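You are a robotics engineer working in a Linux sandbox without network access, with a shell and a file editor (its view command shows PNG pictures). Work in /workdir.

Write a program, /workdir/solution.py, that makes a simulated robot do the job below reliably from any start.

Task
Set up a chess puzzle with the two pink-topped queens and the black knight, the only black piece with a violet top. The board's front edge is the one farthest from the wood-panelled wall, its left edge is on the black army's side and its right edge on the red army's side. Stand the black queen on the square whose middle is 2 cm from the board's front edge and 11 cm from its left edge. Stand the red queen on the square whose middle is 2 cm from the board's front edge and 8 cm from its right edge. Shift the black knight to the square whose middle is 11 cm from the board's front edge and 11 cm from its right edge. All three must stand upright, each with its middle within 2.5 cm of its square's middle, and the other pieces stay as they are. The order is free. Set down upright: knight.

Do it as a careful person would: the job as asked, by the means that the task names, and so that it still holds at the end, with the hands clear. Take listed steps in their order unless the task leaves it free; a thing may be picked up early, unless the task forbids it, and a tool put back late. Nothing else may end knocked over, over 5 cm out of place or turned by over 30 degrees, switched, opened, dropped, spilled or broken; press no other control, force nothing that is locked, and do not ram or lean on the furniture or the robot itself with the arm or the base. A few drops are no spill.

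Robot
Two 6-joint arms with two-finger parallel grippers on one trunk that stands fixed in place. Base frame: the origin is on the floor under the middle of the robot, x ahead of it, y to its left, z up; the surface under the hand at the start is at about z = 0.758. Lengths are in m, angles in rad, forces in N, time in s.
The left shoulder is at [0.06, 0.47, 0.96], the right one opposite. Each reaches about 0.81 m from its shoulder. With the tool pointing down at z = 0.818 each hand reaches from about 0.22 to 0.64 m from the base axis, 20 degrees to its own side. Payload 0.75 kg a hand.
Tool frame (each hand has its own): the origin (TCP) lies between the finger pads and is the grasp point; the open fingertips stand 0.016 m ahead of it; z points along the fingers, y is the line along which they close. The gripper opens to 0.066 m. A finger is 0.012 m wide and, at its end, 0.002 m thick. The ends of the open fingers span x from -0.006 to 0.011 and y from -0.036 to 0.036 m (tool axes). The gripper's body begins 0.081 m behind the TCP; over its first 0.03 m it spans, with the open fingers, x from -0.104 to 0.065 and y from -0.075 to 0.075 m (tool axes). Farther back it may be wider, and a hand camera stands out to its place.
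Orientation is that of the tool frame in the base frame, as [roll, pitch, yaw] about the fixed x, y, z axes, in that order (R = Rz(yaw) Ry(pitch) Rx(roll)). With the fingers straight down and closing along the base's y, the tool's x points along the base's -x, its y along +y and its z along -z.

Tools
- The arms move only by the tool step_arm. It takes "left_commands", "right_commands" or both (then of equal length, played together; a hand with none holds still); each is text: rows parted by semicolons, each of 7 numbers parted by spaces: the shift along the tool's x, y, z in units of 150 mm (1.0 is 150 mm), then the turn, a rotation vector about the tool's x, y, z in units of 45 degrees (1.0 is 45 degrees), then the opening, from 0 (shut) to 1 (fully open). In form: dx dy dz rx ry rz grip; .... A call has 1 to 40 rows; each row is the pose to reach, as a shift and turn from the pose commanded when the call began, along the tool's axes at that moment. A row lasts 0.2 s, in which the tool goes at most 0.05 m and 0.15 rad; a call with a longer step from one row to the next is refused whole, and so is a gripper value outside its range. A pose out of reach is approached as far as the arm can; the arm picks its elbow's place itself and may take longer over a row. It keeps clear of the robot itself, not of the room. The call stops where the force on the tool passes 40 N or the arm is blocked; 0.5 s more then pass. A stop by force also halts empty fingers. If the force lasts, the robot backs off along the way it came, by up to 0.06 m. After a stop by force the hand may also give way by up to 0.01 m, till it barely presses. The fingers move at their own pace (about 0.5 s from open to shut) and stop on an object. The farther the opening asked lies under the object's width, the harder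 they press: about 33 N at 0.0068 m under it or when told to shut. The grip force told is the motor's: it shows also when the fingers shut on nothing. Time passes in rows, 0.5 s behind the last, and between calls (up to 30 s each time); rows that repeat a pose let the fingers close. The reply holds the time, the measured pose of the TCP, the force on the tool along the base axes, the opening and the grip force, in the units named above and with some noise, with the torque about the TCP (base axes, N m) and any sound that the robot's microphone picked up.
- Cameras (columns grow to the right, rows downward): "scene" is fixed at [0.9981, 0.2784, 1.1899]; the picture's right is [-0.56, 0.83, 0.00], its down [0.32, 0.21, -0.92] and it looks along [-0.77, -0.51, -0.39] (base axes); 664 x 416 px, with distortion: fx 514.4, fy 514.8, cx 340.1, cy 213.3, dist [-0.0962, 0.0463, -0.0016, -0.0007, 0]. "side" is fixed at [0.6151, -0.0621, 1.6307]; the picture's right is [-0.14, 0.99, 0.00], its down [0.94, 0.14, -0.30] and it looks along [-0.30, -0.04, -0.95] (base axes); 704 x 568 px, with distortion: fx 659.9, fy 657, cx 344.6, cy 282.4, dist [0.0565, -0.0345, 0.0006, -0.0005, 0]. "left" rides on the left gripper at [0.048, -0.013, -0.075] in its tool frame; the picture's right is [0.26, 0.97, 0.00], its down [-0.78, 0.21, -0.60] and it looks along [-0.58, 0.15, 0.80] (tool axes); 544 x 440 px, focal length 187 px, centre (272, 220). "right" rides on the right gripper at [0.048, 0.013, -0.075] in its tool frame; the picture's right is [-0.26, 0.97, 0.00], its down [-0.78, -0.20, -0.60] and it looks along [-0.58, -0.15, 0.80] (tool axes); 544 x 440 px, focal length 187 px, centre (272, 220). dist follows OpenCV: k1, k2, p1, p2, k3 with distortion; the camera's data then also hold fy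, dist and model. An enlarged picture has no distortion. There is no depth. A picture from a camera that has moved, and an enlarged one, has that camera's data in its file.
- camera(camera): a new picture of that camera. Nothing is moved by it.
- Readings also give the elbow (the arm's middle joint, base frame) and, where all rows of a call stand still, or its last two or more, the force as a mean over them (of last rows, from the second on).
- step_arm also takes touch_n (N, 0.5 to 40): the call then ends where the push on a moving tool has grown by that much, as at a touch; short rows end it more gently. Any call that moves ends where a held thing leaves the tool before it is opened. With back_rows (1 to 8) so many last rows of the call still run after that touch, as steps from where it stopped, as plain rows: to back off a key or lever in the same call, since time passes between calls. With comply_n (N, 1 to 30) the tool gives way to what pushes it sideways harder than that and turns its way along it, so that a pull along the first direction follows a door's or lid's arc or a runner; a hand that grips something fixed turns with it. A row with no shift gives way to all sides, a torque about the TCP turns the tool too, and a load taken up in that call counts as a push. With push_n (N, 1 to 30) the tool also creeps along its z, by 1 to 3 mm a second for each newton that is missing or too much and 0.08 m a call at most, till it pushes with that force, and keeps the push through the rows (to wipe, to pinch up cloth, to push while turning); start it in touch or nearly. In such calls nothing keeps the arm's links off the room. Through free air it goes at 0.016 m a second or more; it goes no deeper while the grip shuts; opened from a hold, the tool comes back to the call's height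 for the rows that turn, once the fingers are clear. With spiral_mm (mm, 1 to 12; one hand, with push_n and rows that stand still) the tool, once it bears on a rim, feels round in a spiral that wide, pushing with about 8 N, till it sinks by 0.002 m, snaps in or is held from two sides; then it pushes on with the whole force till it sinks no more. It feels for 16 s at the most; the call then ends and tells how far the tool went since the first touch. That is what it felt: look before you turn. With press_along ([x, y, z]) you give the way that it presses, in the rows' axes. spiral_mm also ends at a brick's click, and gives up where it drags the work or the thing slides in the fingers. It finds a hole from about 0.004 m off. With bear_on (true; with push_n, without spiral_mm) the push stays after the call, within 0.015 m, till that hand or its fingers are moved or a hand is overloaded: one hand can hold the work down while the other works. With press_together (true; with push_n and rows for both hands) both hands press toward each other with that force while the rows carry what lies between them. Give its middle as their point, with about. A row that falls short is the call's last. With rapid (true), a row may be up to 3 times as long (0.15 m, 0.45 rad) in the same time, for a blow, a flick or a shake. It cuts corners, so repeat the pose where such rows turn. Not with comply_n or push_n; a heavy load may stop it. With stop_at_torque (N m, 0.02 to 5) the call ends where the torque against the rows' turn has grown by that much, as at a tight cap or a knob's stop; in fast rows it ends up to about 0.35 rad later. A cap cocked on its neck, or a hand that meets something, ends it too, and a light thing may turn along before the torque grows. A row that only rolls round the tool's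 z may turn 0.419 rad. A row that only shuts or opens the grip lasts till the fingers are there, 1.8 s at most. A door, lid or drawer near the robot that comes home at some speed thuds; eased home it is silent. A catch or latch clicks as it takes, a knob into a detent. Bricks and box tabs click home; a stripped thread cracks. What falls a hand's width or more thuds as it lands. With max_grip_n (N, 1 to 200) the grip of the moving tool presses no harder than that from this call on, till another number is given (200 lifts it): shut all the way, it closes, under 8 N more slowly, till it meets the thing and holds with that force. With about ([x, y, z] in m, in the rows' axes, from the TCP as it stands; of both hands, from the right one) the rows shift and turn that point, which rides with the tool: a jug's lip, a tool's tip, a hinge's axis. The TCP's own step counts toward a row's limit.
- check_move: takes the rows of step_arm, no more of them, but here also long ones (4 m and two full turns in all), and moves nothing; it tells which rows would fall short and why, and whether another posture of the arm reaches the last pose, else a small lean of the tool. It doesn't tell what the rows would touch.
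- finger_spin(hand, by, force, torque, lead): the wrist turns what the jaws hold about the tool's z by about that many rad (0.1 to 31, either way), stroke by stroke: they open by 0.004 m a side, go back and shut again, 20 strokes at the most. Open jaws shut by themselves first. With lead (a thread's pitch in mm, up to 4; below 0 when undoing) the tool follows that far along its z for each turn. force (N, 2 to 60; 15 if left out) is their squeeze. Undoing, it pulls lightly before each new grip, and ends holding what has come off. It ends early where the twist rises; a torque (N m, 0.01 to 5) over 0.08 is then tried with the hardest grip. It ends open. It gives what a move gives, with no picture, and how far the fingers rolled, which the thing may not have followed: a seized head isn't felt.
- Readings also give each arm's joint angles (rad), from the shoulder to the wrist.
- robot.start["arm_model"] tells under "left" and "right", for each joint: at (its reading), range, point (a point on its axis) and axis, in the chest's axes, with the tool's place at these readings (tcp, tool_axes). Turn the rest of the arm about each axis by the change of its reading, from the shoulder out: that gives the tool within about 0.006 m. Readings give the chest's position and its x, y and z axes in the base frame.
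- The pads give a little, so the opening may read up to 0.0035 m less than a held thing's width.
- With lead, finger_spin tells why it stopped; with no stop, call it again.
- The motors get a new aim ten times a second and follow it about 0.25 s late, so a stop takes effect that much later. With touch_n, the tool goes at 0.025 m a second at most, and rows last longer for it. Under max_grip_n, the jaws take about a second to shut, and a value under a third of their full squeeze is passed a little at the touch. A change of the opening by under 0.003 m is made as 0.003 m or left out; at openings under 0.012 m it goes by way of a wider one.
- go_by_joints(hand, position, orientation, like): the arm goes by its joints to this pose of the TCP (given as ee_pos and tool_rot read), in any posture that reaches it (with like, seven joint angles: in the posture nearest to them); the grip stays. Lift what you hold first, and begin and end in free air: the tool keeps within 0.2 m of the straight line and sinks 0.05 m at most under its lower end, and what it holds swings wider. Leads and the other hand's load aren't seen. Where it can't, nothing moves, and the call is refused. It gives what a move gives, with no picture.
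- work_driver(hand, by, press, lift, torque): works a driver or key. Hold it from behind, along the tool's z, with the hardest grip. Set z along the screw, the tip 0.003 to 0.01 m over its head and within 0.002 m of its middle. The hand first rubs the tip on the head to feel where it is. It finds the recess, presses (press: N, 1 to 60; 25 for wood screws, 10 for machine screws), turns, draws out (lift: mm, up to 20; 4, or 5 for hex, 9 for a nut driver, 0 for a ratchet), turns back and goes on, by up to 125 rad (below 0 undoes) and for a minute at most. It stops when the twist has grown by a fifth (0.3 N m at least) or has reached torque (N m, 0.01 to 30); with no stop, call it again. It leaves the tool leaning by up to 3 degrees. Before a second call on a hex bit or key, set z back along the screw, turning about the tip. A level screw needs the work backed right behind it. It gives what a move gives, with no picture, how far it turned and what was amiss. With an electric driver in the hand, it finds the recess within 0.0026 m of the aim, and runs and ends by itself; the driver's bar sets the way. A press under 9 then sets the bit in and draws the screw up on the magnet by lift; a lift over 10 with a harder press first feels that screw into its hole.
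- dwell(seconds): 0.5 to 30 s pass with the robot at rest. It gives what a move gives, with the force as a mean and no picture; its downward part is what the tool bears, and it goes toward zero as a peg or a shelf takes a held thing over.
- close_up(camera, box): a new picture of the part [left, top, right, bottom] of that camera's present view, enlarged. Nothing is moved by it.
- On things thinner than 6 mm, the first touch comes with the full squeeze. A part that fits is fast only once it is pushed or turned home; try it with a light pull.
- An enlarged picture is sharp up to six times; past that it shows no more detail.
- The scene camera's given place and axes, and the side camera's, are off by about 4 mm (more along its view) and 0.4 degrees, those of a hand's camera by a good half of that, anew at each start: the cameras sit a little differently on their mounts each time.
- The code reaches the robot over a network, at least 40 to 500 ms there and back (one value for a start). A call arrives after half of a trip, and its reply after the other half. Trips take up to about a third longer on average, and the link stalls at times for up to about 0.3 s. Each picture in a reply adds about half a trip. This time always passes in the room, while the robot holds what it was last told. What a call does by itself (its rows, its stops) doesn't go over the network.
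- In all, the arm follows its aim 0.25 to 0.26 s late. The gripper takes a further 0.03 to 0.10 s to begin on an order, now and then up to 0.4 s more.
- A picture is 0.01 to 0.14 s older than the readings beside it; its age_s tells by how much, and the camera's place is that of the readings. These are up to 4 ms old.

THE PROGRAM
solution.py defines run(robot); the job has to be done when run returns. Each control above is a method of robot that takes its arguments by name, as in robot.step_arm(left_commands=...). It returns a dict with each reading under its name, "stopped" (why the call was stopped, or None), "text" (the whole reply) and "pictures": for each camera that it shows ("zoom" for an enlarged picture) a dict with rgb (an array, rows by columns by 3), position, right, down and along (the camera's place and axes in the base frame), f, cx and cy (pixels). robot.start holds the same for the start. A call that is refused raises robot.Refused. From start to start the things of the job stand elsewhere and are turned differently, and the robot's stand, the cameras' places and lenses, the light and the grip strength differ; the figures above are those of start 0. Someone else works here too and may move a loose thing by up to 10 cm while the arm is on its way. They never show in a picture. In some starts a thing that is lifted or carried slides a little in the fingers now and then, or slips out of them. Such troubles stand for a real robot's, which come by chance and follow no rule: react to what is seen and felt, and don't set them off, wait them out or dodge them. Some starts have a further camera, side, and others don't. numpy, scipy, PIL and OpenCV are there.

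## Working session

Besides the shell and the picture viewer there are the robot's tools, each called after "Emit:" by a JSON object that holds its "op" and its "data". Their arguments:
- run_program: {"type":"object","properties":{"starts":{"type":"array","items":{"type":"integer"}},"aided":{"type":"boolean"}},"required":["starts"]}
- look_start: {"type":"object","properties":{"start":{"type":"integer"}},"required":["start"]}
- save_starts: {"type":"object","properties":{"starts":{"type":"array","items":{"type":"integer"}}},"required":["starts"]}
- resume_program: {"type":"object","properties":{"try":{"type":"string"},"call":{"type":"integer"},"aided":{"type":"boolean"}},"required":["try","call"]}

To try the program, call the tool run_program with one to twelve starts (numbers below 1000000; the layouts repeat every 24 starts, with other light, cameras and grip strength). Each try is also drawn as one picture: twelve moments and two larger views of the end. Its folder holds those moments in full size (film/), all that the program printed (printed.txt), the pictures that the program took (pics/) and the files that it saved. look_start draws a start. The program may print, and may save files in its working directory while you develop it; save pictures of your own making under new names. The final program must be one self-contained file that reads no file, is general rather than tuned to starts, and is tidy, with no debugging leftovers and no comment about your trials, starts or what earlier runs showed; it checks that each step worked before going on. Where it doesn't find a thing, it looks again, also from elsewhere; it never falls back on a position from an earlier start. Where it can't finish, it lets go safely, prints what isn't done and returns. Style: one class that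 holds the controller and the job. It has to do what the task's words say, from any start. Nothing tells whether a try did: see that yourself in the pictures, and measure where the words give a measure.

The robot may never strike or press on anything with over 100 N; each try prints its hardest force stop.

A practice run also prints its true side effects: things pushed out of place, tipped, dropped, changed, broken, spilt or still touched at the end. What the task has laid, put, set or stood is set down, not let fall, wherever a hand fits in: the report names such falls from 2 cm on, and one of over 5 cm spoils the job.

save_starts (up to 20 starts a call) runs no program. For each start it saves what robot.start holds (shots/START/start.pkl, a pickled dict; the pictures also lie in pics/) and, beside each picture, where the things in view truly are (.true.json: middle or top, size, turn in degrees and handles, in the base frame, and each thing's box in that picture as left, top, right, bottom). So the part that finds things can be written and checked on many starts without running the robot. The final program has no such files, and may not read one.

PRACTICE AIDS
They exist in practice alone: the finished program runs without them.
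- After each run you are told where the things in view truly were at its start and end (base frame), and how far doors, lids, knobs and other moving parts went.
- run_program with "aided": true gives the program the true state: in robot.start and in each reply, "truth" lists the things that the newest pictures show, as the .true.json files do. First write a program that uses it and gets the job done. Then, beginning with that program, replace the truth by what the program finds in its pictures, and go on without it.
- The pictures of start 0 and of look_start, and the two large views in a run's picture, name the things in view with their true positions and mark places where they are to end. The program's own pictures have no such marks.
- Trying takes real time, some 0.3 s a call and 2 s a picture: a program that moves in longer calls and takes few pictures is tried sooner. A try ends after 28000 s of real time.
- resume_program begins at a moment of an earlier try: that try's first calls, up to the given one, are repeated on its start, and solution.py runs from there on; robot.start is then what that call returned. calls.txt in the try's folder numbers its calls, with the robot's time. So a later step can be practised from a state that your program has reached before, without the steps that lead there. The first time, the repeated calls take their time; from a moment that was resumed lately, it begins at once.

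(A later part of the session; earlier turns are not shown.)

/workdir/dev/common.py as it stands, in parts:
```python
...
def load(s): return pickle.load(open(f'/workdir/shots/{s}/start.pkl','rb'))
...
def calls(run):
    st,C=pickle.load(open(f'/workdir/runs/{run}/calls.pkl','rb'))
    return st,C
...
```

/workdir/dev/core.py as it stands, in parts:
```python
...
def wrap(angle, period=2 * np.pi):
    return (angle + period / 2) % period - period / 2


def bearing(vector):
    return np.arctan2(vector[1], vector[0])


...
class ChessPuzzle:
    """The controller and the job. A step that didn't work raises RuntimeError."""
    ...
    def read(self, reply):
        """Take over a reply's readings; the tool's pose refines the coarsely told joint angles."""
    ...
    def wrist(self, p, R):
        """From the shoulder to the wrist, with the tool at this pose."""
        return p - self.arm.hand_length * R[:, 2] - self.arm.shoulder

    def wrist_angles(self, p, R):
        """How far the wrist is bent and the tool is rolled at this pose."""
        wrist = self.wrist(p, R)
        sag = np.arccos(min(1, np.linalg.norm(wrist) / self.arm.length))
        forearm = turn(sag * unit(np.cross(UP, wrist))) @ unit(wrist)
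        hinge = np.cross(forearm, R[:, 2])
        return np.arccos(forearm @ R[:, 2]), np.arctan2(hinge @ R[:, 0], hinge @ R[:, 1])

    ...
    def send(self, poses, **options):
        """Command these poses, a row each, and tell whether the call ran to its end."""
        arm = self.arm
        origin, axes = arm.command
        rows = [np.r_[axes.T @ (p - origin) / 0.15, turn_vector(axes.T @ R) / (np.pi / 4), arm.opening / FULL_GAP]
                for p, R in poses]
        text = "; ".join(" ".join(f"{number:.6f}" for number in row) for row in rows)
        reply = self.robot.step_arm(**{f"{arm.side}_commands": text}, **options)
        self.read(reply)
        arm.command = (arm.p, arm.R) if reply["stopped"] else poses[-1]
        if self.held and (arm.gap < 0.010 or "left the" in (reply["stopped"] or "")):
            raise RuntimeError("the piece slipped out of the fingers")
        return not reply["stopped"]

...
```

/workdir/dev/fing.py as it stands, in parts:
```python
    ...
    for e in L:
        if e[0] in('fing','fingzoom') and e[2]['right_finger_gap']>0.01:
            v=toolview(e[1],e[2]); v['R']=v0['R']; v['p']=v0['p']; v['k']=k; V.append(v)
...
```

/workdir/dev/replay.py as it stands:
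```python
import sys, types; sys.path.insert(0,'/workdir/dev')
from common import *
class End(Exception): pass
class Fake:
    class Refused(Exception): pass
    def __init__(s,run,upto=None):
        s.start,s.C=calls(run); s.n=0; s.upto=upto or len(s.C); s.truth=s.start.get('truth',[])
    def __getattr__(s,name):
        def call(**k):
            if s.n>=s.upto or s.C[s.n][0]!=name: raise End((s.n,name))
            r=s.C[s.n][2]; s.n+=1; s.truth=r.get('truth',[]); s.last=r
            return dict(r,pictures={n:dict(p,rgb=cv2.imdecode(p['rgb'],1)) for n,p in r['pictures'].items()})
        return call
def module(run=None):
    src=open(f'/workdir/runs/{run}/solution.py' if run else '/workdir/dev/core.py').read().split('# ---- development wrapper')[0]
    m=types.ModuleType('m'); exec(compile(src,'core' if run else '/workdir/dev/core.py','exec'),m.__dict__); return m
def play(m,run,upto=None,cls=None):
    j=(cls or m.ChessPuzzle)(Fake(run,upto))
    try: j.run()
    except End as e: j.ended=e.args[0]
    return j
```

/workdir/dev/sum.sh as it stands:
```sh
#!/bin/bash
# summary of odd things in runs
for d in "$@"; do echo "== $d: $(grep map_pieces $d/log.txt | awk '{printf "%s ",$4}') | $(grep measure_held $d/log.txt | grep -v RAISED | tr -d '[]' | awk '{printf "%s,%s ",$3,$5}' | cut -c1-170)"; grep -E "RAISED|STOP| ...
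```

Emit:
{"op": "run_program", "data": {"starts": [43,60,45,46,47,42]}}

```text
start 43: the program ran to its end; ended at 220 s after 126 calls; force stops 0; side effects: none; picture: runs/010_start43/film.png
truly, at the start (base frame, m): chess knight middle [0.639, -0.147, 0.798], turned -123.0 degrees; chess square e5 top [0.615, -0.213, 0.778], turned -135.0 degrees; chess queen middle [0.517, 0.04, 0.763], turned 156.0 degrees; chess square h4 top [0.577, -0.13, 0.778], turned -135.0 degrees; chess queen middle [0.375, -0.083, 0.763], turned -151.0 degrees; chess square h6 top [0.536, -0.174, 0.778], turned -135.0 degrees; chess rook middle [0.497, -0.217, 0.795], turned -136.0 degrees; chess knight middle [0.516, -0.237, 0.798], turned -105.0 degrees; chess pawn middle [0.519, -0.194, 0.793], turned -143.0 degrees; chess bishop middle [0.535, -0.253, 0.798], turned -49.0 degrees; chess pawn middle [0.535, -0.212, 0.793], turned 175.0 degrees; chess king middle [0.554, -0.273, 0.803], turned -93.0 degrees; chess pawn middle [0.556, -0.231, 0.793], turned -80.0 degrees; chess bishop middle [0.595, -0.314, 0.798], turned -77.0 degrees; chess board middle [0.593, -0.257, 0.769], turned -135.0 degrees; chess pawn middle [0.618, -0.253, 0.793], turned -141.0 degrees
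truly, at the end (base frame, m): chess knight middle [0.617, -0.213, 0.798], turned -88.0 degrees; chess square e5 top [0.615, -0.213, 0.778], turned -135.0 degrees; chess queen middle [0.578, -0.129, 0.801], turned 155.0 degrees; chess square h4 top [0.577, -0.13, 0.778], turned -135.0 degrees; chess queen middle [0.537, -0.173, 0.801], turned -121.0 degrees; chess square h6 top [0.536, -0.174, 0.778], turned -135.0 degrees; chess rook middle [0.497, -0.217, 0.795], turned -136.0 degrees; chess knight middle [0.516, -0.237, 0.798], turned -105.0 degrees; chess pawn middle [0.519, -0.194, 0.793], turned -143.0 degrees; chess bishop middle [0.535, -0.253, 0.798], turned -49.0 degrees; chess pawn middle [0.535, -0.212, 0.793], turned 175.0 degrees; chess king middle [0.554, -0.273, 0.803], turned -93.0 degrees; chess pawn middle [0.556, -0.231, 0.793], turned -80.0 degrees; chess bishop middle [0.595, -0.314, 0.798], turned -77.0 degrees
truly, parts that move: chess board half turns from 0 (shut) to 180 (open) degrees: 0 at the start, 0 to 0 on the way, -0 at the end
undone []

start 60: the program ran to its end; ended at 217 s after 131 calls; force stops 0; side effects: none; picture: runs/010_start60/film.png
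truly, at the start (base frame, m): chess knight middle [0.622, -0.156, 0.798], turned 79.0 degrees; chess square e5 top [0.615, -0.213, 0.778], turned -135.0 degrees; chess queen middle [0.516, 0.034, 0.763], turned 54.0 degrees; chess square h4 top [0.577, -0.13, 0.778], turned -135.0 degrees; chess queen middle [0.387, -0.107, 0.763], turned -179.0 degrees; chess square h6 top [0.536, -0.174, 0.778], turned -135.0 degrees; chess rook middle [0.497, -0.217, 0.795], turned -136.0 degrees; chess knight middle [0.516, -0.237, 0.798], turned -105.0 degrees; chess bishop middle [0.535, -0.253, 0.798], turned -49.0 degrees; chess king middle [0.554, -0.273, 0.803], turned -93.0 degrees; chess pawn middle [0.519, -0.194, 0.793], turned -143.0 degrees; chess pawn middle [0.535, -0.212, 0.793], turned 175.0 degrees; chess pawn middle [0.556, -0.231, 0.793], turned -80.0 degrees; chess bishop middle [0.595, -0.314, 0.798], turned -77.0 degrees; chess board middle [0.593, -0.257, 0.769], turned -135.0 degrees; chess pawn middle [0.616, -0.291, 0.793], turned -65.0 degrees
truly, at the end (base frame, m): chess knight middle [0.614, -0.214, 0.798], turned 114.0 degrees; chess square e5 top [0.615, -0.213, 0.778], turned -135.0 degrees; chess queen middle [0.577, -0.13, 0.801], turned 36.0 degrees; chess square h4 top [0.577, -0.13, 0.778], turned -135.0 degrees; chess queen middle [0.537, -0.173, 0.801], turned 179.0 degrees; chess square h6 top [0.536, -0.174, 0.778], turned -135.0 degrees; chess rook middle [0.497, -0.217, 0.795], turned -136.0 degrees; chess knight middle [0.516, -0.237, 0.798], turned -105.0 degrees; chess pawn middle [0.519, -0.194, 0.793], turned -143.0 degrees; chess bishop middle [0.535, -0.253, 0.798], turned -49.0 degrees; chess pawn middle [0.535, -0.212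, 0.793], turned 175.0 degrees; chess king middle [0.554, -0.273, 0.803], turned -93.0 degrees; chess pawn middle [0.556, -0.231, 0.793], turned -80.0 degrees; chess bishop middle [0.595, -0.314, 0.798], turned -77.0 degrees
truly, parts that move: chess board half turns from 0 (shut) to 180 (open) degrees: 0 at the start, 0 to 0 on the way, -0 at the end
undone []

start 45: the program ran to its end; ended at 195 s after 127 calls; force stops 0; side effects: none; picture: runs/010_start45/film.png
truly, at the start (base frame, m): chess knight middle [0.603, -0.182, 0.798], turned -123.0 degrees; chess square e5 top [0.58, -0.249, 0.778], turned -135.0 degrees; chess queen middle [0.467, -0.012, 0.763], turned -31.0 degrees; chess square h4 top [0.541, -0.165, 0.778], turned -135.0 degrees; chess queen middle [0.414, -0.073, 0.763], turned -127.0 degrees; chess square h6 top [0.501, -0.209, 0.778], turned -135.0 degrees; chess rook middle [0.461, -0.252, 0.795], turned -136.0 degrees; chess knight middle [0.48, -0.272, 0.798], turned -105.0 degrees; chess bishop middle [0.5, -0.288, 0.798], turned -49.0 degrees; chess king middle [0.519, -0.308, 0.803], turned -93.0 degrees; chess pawn middle [0.483, -0.229, 0.793], turned -143.0 degrees; chess pawn middle [0.5, -0.247, 0.793], turned 175.0 degrees; chess pawn middle [0.52, -0.266, 0.793], turned -80.0 degrees; chess bishop middle [0.56, -0.349, 0.798], turned -77.0 degrees; chess board middle [0.558, -0.292, 0.769], turned -135.0 degrees; chess pawn middle [0.58, -0.326, 0.793], turned -65.0 degrees
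truly, at the end (base frame, m): chess knight middle [0.583, -0.249, 0.798], turned -89.0 degrees; chess square e5 top [0.58, -0.249, 0.778], turned -135.0 degrees; chess queen middle [0.542, -0.163, 0.801], turned -26.0 degrees; chess square h4 top [0.541, -0.165, 0.778], turned -135.0 degrees; chess queen middle [0.502, -0.208, 0.801], turned -122.0 degrees; chess square h6 top [0.501, -0.209, 0.778], turned -135.0 degrees; chess rook middle [0.461, -0.252, 0.795], turned -136.0 degrees; chess knight middle [0.48, -0.272, 0.798], turned -105.0 degrees; chess pawn middle [0.483, -0.229, 0.793], turned -143.0 degrees; chess bishop middle [0.5, -0.288, 0.798], turned -49.0 degrees; chess pawn middle [0.5, -0.247, 0.793], turned 175.0 degrees; chess king middle [0.519, -0.308, 0.803], turned -93.0 degrees; chess pawn middle [0.52, -0.266, 0.793], turned -80.0 degrees; chess bishop middle [0.56, -0.349, 0.798], turned -77.0 degrees; chess board middle [0.558, -0.292, 0.769], turned -135.0 degrees; chess pawn middle [0.583, -0.288, 0.793], turned -141.0 degrees
truly, parts that move: chess board half turns from 0 (shut) to 180 (open) degrees: 0 at the start, 0 to 0 on the way, -0 at the end
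undone []

start 46: the program ran to its end; ended at 238 s after 128 calls; force stops 0; side effects: none; picture: runs/010_start46/film.png
truly, at the start (base frame, m): chess knight middle [0.639, -0.147, 0.798], turned -123.0 degrees; chess square e5 top [0.615, -0.213, 0.778], turned -135.0 degrees; chess queen middle [0.491, 0.048, 0.763], turned -43.0 degrees; chess square h4 top [0.577, -0.13, 0.778], turned -135.0 degrees; chess queen middle [0.366, -0.054, 0.763], turned 152.0 degrees; chess square h6 top [0.536, -0.174, 0.778], turned -135.0 degrees; chess rook middle [0.497, -0.217, 0.795], turned -136.0 degrees; chess knight middle [0.516, -0.237, 0.798], turned -105.0 degrees; chess bishop middle [0.535, -0.253, 0.798], turned -49.0 degrees; chess king middle [0.554, -0.273, 0.803], turned -93.0 degrees; chess pawn middle [0.519, -0.194, 0.793], turned -143.0 degrees; chess pawn middle [0.535, -0.212, 0.793], turned 175.0 degrees; chess pawn middle [0.556, -0.231, 0.793], turned -80.0 degrees; chess bishop middle [0.595, -0.314, 0.798], turned -77.0 degrees; chess board middle [0.593, -0.257, 0.769], turned -135.0 degrees; chess knight middle [0.618, -0.334, 0.798], turned -77.0 degrees
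truly, at the end (base frame, m): chess knight middle [0.619, -0.214, 0.798], turned -88.0 degrees; chess square e5 top [0.615, -0.213, 0.778], turned -135.0 degrees; chess queen middle [0.577, -0.129, 0.801], turned -86.0 degrees; chess square h4 top [0.577, -0.13, 0.778], turned -135.0 degrees; chess queen middle [0.538, -0.173, 0.801], turned 175.0 degrees; chess square h6 top [0.536, -0.174, 0.778], turned -135.0 degrees; chess rook middle [0.497, -0.217, 0.795], turned -136.0 degrees; chess knight middle [0.516, -0.237, 0.798], turned -105.0 degrees; chess bishop middle [0.535, -0.253, 0.798], turned -49.0 degrees; chess pawn middle [0.519, -0.194, 0.793], turned -143.0 degrees; chess king middle [0.554, -0.273, 0.803], turned -93.0 degrees; chess pawn middle [0.535, -0.212, 0.793], turned 175.0 degrees; chess pawn middle [0.556, -0.231, 0.793], turned -80.0 degrees; chess bishop middle [0.595, -0.314, 0.798], turned -77.0 degrees
truly, parts that move: chess board half turns from 0 (shut) to 180 (open) degrees: 0 at the start, 0 to 0 on the way, -0 at the end
undone []

start 47: the program ran to its end; ended at 180 s after 126 calls; force stops 0; side effects: none; picture: runs/010_start47/film.png
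truly, at the start (base frame, m): chess knight middle [0.639, -0.147, 0.798], turned -123.0 degrees; chess square e5 top [0.615, -0.213, 0.778], turned -135.0 degrees; chess queen middle [0.498, 0.048, 0.763], turned -129.0 degrees; chess square h4 top [0.577, -0.13, 0.778], turned -135.0 degrees; chess queen middle [0.393, -0.082, 0.763], turned 66.0 degrees; chess square h6 top [0.536, -0.174, 0.778], turned -135.0 degrees; chess knight middle [0.516, -0.237, 0.798], turned -105.0 degrees; chess king middle [0.554, -0.273, 0.803], turned -93.0 degrees; chess bishop middle [0.535, -0.253, 0.798], turned -49.0 degrees; chess rook middle [0.497, -0.217, 0.795], turned -136.0 degrees; chess pawn middle [0.535, -0.212, 0.793], turned 175.0 degrees; chess pawn middle [0.556, -0.231, 0.793], turned -80.0 degrees; chess pawn middle [0.519, -0.194, 0.793], turned -143.0 degrees; chess bishop middle [0.595, -0.314, 0.798], turned -77.0 degrees; chess knight middle [0.618, -0.334, 0.798], turned -77.0 degrees; chess pawn middle [0.616, -0.291, 0.793], turned -65.0 degrees
truly, at the end (base frame, m): chess knight middle [0.617, -0.213, 0.798], turned -89.0 degrees; chess square e5 top [0.615, -0.213, 0.778], turned -135.0 degrees; chess queen middle [0.576, -0.13, 0.801], turned -148.0 degrees; chess square h4 top [0.577, -0.13, 0.778], turned -135.0 degrees; chess queen middle [0.537, -0.172, 0.801], turned 59.0 degrees; chess square h6 top [0.536, -0.174, 0.778], turned -135.0 degrees; chess rook middle [0.497, -0.217, 0.795], turned -136.0 degrees; chess knight middle [0.516, -0.237, 0.798], turned -105.0 degrees; chess pawn middle [0.519, -0.194, 0.793], turned -143.0 degrees; chess bishop middle [0.535, -0.253, 0.798], turned -49.0 degrees; chess pawn middle [0.535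, -0.212, 0.793], turned 175.0 degrees; chess king middle [0.554, -0.273, 0.803], turned -93.0 degrees; chess pawn middle [0.556, -0.231, 0.793], turned -80.0 degrees; chess bishop middle [0.595, -0.314, 0.798], turned -77.0 degrees
truly, parts that move: chess board half turns from 0 (shut) to 180 (open) degrees: 0 at the start, 0 to 0 on the way, -0 at the end
undone []

start 42: the program ran to its end; ended at 183 s after 129 calls; force stops 0; side effects: none; picture: runs/010_start42/film.png
truly, at the start (base frame, m): chess knight middle [0.603, -0.182, 0.798], turned -123.0 degrees; chess square e5 top [0.58, -0.249, 0.778], turned -135.0 degrees; chess queen middle [0.46, 0.007, 0.763], turned 157.0 degrees; chess square h4 top [0.541, -0.166, 0.778], turned -135.0 degrees; chess queen middle [0.368, -0.079, 0.763], turned 19.0 degrees; chess square h6 top [0.501, -0.209, 0.778], turned -135.0 degrees; chess king middle [0.519, -0.308, 0.803], turned -93.0 degrees; chess bishop middle [0.5, -0.288, 0.798], turned -49.0 degrees; chess knight middle [0.48, -0.272, 0.798], turned -105.0 degrees; chess rook middle [0.461, -0.252, 0.795], turned -136.0 degrees; chess bishop middle [0.56, -0.349, 0.798], turned -77.0 degrees; chess pawn middle [0.52, -0.267, 0.793], turned -80.0 degrees; chess knight middle [0.582, -0.369, 0.798], turned -77.0 degrees; chess pawn middle [0.5, -0.247, 0.793], turned 175.0 degrees; chess pawn middle [0.483, -0.23, 0.793], turned -143.0 degrees; chess pawn middle [0.58, -0.327, 0.793], turned -65.0 degrees
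truly, at the end (base frame, m): chess knight middle [0.582, -0.249, 0.798], turned -89.0 degrees; chess square e5 top [0.58, -0.249, 0.778], turned -135.0 degrees; chess queen middle [0.54, -0.165, 0.801], turned 157.0 degrees; chess square h4 top [0.541, -0.166, 0.778], turned -135.0 degrees; chess queen middle [0.503, -0.207, 0.801], turned 0.0 degrees; chess square h6 top [0.501, -0.209, 0.778], turned -135.0 degrees; chess rook middle [0.461, -0.252, 0.795], turned -136.0 degrees; chess knight middle [0.48, -0.272, 0.798], turned -105.0 degrees; chess pawn middle [0.483, -0.23, 0.793], turned -143.0 degrees; chess bishop middle [0.5, -0.288, 0.798], turned -49.0 degrees; chess pawn middle [0.5, -0.247, 0.793], turned 175.0 degrees; chess king middle [0.519, -0.308, 0.803], turned -93.0 degrees; chess pawn middle [0.52, -0.267, 0.793], turned -80.0 degrees; chess bishop middle [0.56, -0.349, 0.798], turned -77.0 degrees; chess board middle [0.558, -0.293, 0.769], turned -135.0 degrees; chess pawn middle [0.583, -0.288, 0.793], turned -141.0 degrees
truly, parts that move: chess board half turns from 0 (shut) to 180 (open) degrees: 0 at the start, 0 to 0 on the way, -0 at the end
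undone []
```

```bash
cd /workdir && dev/sum.sh runs/010*; cp -r src src_ok1; python3 - <<'E'
import sys,glob; sys.path.insert(0,'dev')
from common import *
import re,collections
cnt=collections.Counter()
for d in sorted(glob.glob('runs/0[01][7806]*')):
    st,C=calls(d[5:])
    for n,k,r in C:
        for l in r['text'].split('\n'):
            if not re.match(r'(left|right)_|t:|chest',l): cnt[re.sub(r'[-\d.]+','#',l)[:110]]+=1
for k,v in cnt.most_common(14): print(v,k)
print([(round(r['right_finger_gap']*1000,1),r['right_grasp_force']) for n,k,r in C if n=='step_arm' and r['right_finger_gap']<0.025])
E
```

```text
== runs/010_start42: 30 31 31  | -8.8,-3.5 -8.9,-3.4 -8.7,-3.7 -8.7,-3.7 -8.8,-3.6 -3.8,-7.5 -3.7,-7.5 -3.3,-8. -3.4,-8. -3.5,-7.9 3.3,-6.1 3.3,-6. 3.2,-6. 3.3,-6.2 3.2,-6. 
== runs/010_start43: 30 31 31  | -8.3,-2.9 -8.2,-2.9 -7.9,-3.2 -7.9,-3.3 -8.1,-3. -7.8,-2.3 -7.8,-2.3 -7.5,-2.6 -7.6,-2.6 -7.7,-2.4 2.8,-6.8 2.8,-6.8 2.7,-6.7 2.9,-6.9 2.9,-7.1 
== runs/010_start45: 29 31 31  | -6.5,-2.4 -6.4,-2.4 -6.2,-2.7 -6.3,-2.5 -6.3,-2.5 -0.8,-4.6 -0.7,-4.6 -0.7,-4.7 -0.7,-4.7 -0.8,-4.6 2.9,-7.5 2.8,-7.5 2.9,-7.6 2.9,-7.5 2.8,-7.4 
== runs/010_start46: 31 31 31  | -6.8,-2.1 -6.7,-2.3 -6.6,-2.4 -6.4,-2.7 -6.4,-2.7 -6.8,-3.6 -6.7,-3.8 -7.2,-3. -7.,-3.3 -5.9,-4.7 3.5,-6.2 3.5,-6.2 3.5,-6.3 3.5,-6.2 3.5,-6.3 
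== runs/010_start47: 31 31 31  | -5.2,-1.3 -5.3,-1.2 -5.,-1.6 -5.3,-1.1 -5.3,-1.2 -6.2,-2.4 -6.1,-2.6 -6.,-2.6 -6.1,-2.5 -5.7,-3. 2.3,-5.9 2.3,-5.8 2.3,-3.1 2.3,-3.1 2.4,-3.3 
== runs/010_start60: 32 31 31  | -4.6,-5.2 -4.5,-5.3 -4.5,-5.3 -4.7,-5. -4.7,-5. -6.7,-3. -6.6,-3.1 -6.4,-3.3 -6.4,-3.4 -6.6,-3.2 4.1,-5.9 4.1,-5.8 4.3,-6.2 4.3,-6.2 4.2,-6.2 
1243 right joints allow a turn about the tool's z of: [#, #]
809 taken
654 # times; it has an f, cx and cy of its own
21 left joints allow a turn about the tool's z of: [#, #]
[(18.2, 20.2), (18.2, 19.5), (18.2, 19.8), (18.2, 19.6), (18.2, 19.9), (17.3, 17.6), (17.3, 18.0), (17.3, 17.8), (17.3, 17.4), (17.3, 17.4), (17.3, 17.0), (17.3, 17.3), (17.3, 17.4), (17.3, 17.3), (17.3, 17.6)]
```

```bash
cd /workdir && cat > dev/moved.py <<'E'
from common import *
for d in sys.argv[1:]:
    st,C=calls(os.path.basename(d)); seen={}
    for i,r in enumerate([st]+[c[2] for c in C]):
        for t in r.get('truth',[]):
            if 'centre' in t and t['name']!='chess queen': seen.setdefault((t['name'],tuple(t['centre']),t.get('turn',t.get('yaw'))),[]).append(i)
    names={}
    for k in seen: names[k[0]]=names.get(k[0],0)+1
    print(d,{k[6:]:v for k,v in names.items()},[(k,v[0]) for k,v in seen.items() if v[0]>24 and k[0]!='chess knight'][:5])
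E
python3 dev/moved.py runs/007* runs/008* | cut -c1-260; python3 -c "
import sys; sys.path.insert(0,'dev')
from common import *
st,C=calls('008_start7'); print(st['truth'][0], len(st['truth']))"
```

```text
runs/007_start1 {'knight': 9, 'rook': 3, 'pawn': 14, 'bishop': 4, 'king': 2, 'board': 1, 'board half': 1, 'ug': 1} [(('usb plug', (0.672, 0.004, 0.762), -169.0), 52)]
runs/007_start2 {'knight': 9, 'rook': 3, 'bishop': 4, 'pawn': 14, 'king': 2, 'board': 1, 'board half': 1, 'ug': 1} [(('usb plug', (0.672, 0.004, 0.762), -169.0), 54)]
runs/007_start3 {'knight': 10, 'rook': 3, 'bishop': 4, 'pawn': 14, 'king': 2, 'board': 2, 'board half': 1, 'ug': 1} [(('usb plug', (0.672, 0.004, 0.762), -169.0), 54), (('chess board', (0.558, -0.293, 0.768), -135.0), 131)]
runs/007_start4 {'knight': 10, 'rook': 3, 'bishop': 3, 'pawn': 13, 'king': 2, 'board': 1, 'board half': 1, 'ug': 1} [(('usb plug', (0.708, 0.039, 0.762), -169.0), 56)]
runs/007_start5 {'knight': 9, 'rook': 3, 'pawn': 13, 'bishop': 3, 'king': 2, 'board': 1, 'board half': 1, 'ug': 1} [(('usb plug', (0.743, 0.075, 0.762), -169.0), 54)]
runs/007_start6 {'knight': 9, 'rook': 3, 'pawn': 14, 'bishop': 4, 'king': 2, 'board': 2, 'board half': 1, 'ug': 1} [(('usb plug', (0.672, 0.004, 0.762), -169.0), 54), (('chess board', (0.558, -0.292, 0.768), -135.0), 110)]
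runs/008_start10 {'knight': 10, 'rook': 3, 'pawn': 13, 'bishop': 3, 'king': 2, 'board': 1, 'board half': 1, 'ug': 1} [(('usb plug', (0.708, 0.039, 0.762), -169.0), 50)]
runs/008_start12 {'knight': 7, 'king': 2, 'bishop': 3, 'rook': 3, 'pawn': 13, 'board': 1, 'board half': 1, 'ug': 1} [(('usb plug', (0.708, 0.039, 0.762), -169.0), 52)]
runs/008_start14 {'knight': 11, 'bishop': 3, 'king': 2, 'rook': 3, 'pawn': 13, 'board': 1, 'board half': 1, 'ug': 1} [(('usb plug', (0.708, 0.039, 0.762), -169.0), 51)]
runs/008_start17 {'knight': 8, 'king': 2, 'bishop': 4, 'rook': 3, 'pawn': 14, 'board': 1, 'board half': 1, 'ug': 1} [(('usb plug', (0.672, 0.004, 0.762), -169.0), 52)]
runs/008_start19 {'knight': 7, 'rook': 3, 'pawn': 13, 'bishop': 3, 'king': 2, 'board': 1, 'board half': 1, 'ug': 1} [(('usb plug', (0.708, 0.039, 0.762), -169.0), 52)]
runs/008_start7 {'knight': 10, 'king': 2, 'bishop': 3, 'rook': 3, 'pawn': 13, 'board': 1, 'board half': 1, 'ug': 1} [(('usb plug', (0.708, 0.039, 0.762), -169.0), 51)]
runs/008_start8 {'knight': 11, 'king': 2, 'bishop': 4, 'rook': 3, 'pawn': 14, 'board': 1, 'board half': 1, 'ug': 1} [(('usb plug', (0.672, 0.004, 0.762), -169.0), 52)]
runs/008_start9 {'knight': 9, 'king': 2, 'bishop': 3, 'rook': 3, 'pawn': 13, 'board': 1, 'board half': 1, 'ug': 1} [(('usb plug', (0.708, 0.039, 0.762), -169.0), 51)]
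{'name': 'chess knight', 'centre': [0.639, -0.147, 0.798], 'size': [0.021, 0.02, 0.04], 'yaw': -123.0, 'tilt': 0, 'foot_top_z': [0.778, 0.818]} 16
```

```bash
cd /workdir && python3 - <<'E'
import sys,re,glob; sys.path.insert(0,'dev')
from replay import *
d=load(0); print(np.array(d['arm_model']['right']['range']).T)
for f in sorted(glob.glob('runs/008*/log.txt')):
    L=open(f).read(); bz=float(re.search(r'survey  board \[(.*?)\]',L).group(1).split()[2])-778
    e=[(float(m[0].split()[2]),float(m[1].split()[2])) for m in re.findall(r'fit_top  True mid \[(.*?)\].*?err \[(.*?)\]',L)]
    print(f[9:16],[round(b-bz,1) for a,b in e if abs(a-b-763)<0.6])
m=module(); j=m.ChessPuzzle(Fake('010_start42'))
for c in j.robot.C[::9]:
    if c[0]=='step_arm':
        j.read(c[2]); a=j.arm; print(a.q, np.array(j.wrist_angles(a.p,a.R)), round(m.wrap(m.bearing(a.R[:,1])-np.pi/2-m.bearing(j.wrist(a.p,a.R))),2))
E
```

```text
[[-3.0543 -1.8151  0.      0.0349 -3.0543 -1.8326 -3.0543]
 [ 3.0543  1.2217  0.      3.1067  3.0543  2.1991  3.0543]]
start10 [-1.2, -1.7, -2.9, -1.8, -1.0, -1.0, -1.1, -0.5]
start12 [0.8, 0.8, 0.0, 0.4]
start14 [1.0, 1.1, 1.2, 1.6, 0.3, 0.5, 0.6, 0.2]
start17 [-0.3, -0.3, -0.3, 0.0, -0.2, -0.1, -0.1, -0.1]
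start19 [0.9, 0.8, 0.7, 1.3]
start7/ [-2.4, -1.8, -1.9, -1.8, -0.9, -1.0, -1.0, -0.4]
start8/ [-0.8, -0.6, -0.6, -0.8, -0.3, -0.3, -0.4, -0.2]
start9/ [0.9, 0.5, 1.0, 0.9, 0.7, 0.9, 0.9, 0.7]
[ 0.517   0.6984  0.9491  0.1137  1.3193 -0.376 ] [ 1.3228 -0.3758] 0.36
[ 0.3922  0.8051  1.25    0.4253  0.6852 -0.7501] [ 0.6884 -0.7461] 0.48
[ 0.5652  0.3584  1.6619  0.0352  1.1397 -0.4261] [ 1.1475 -0.4252] 0.41
```

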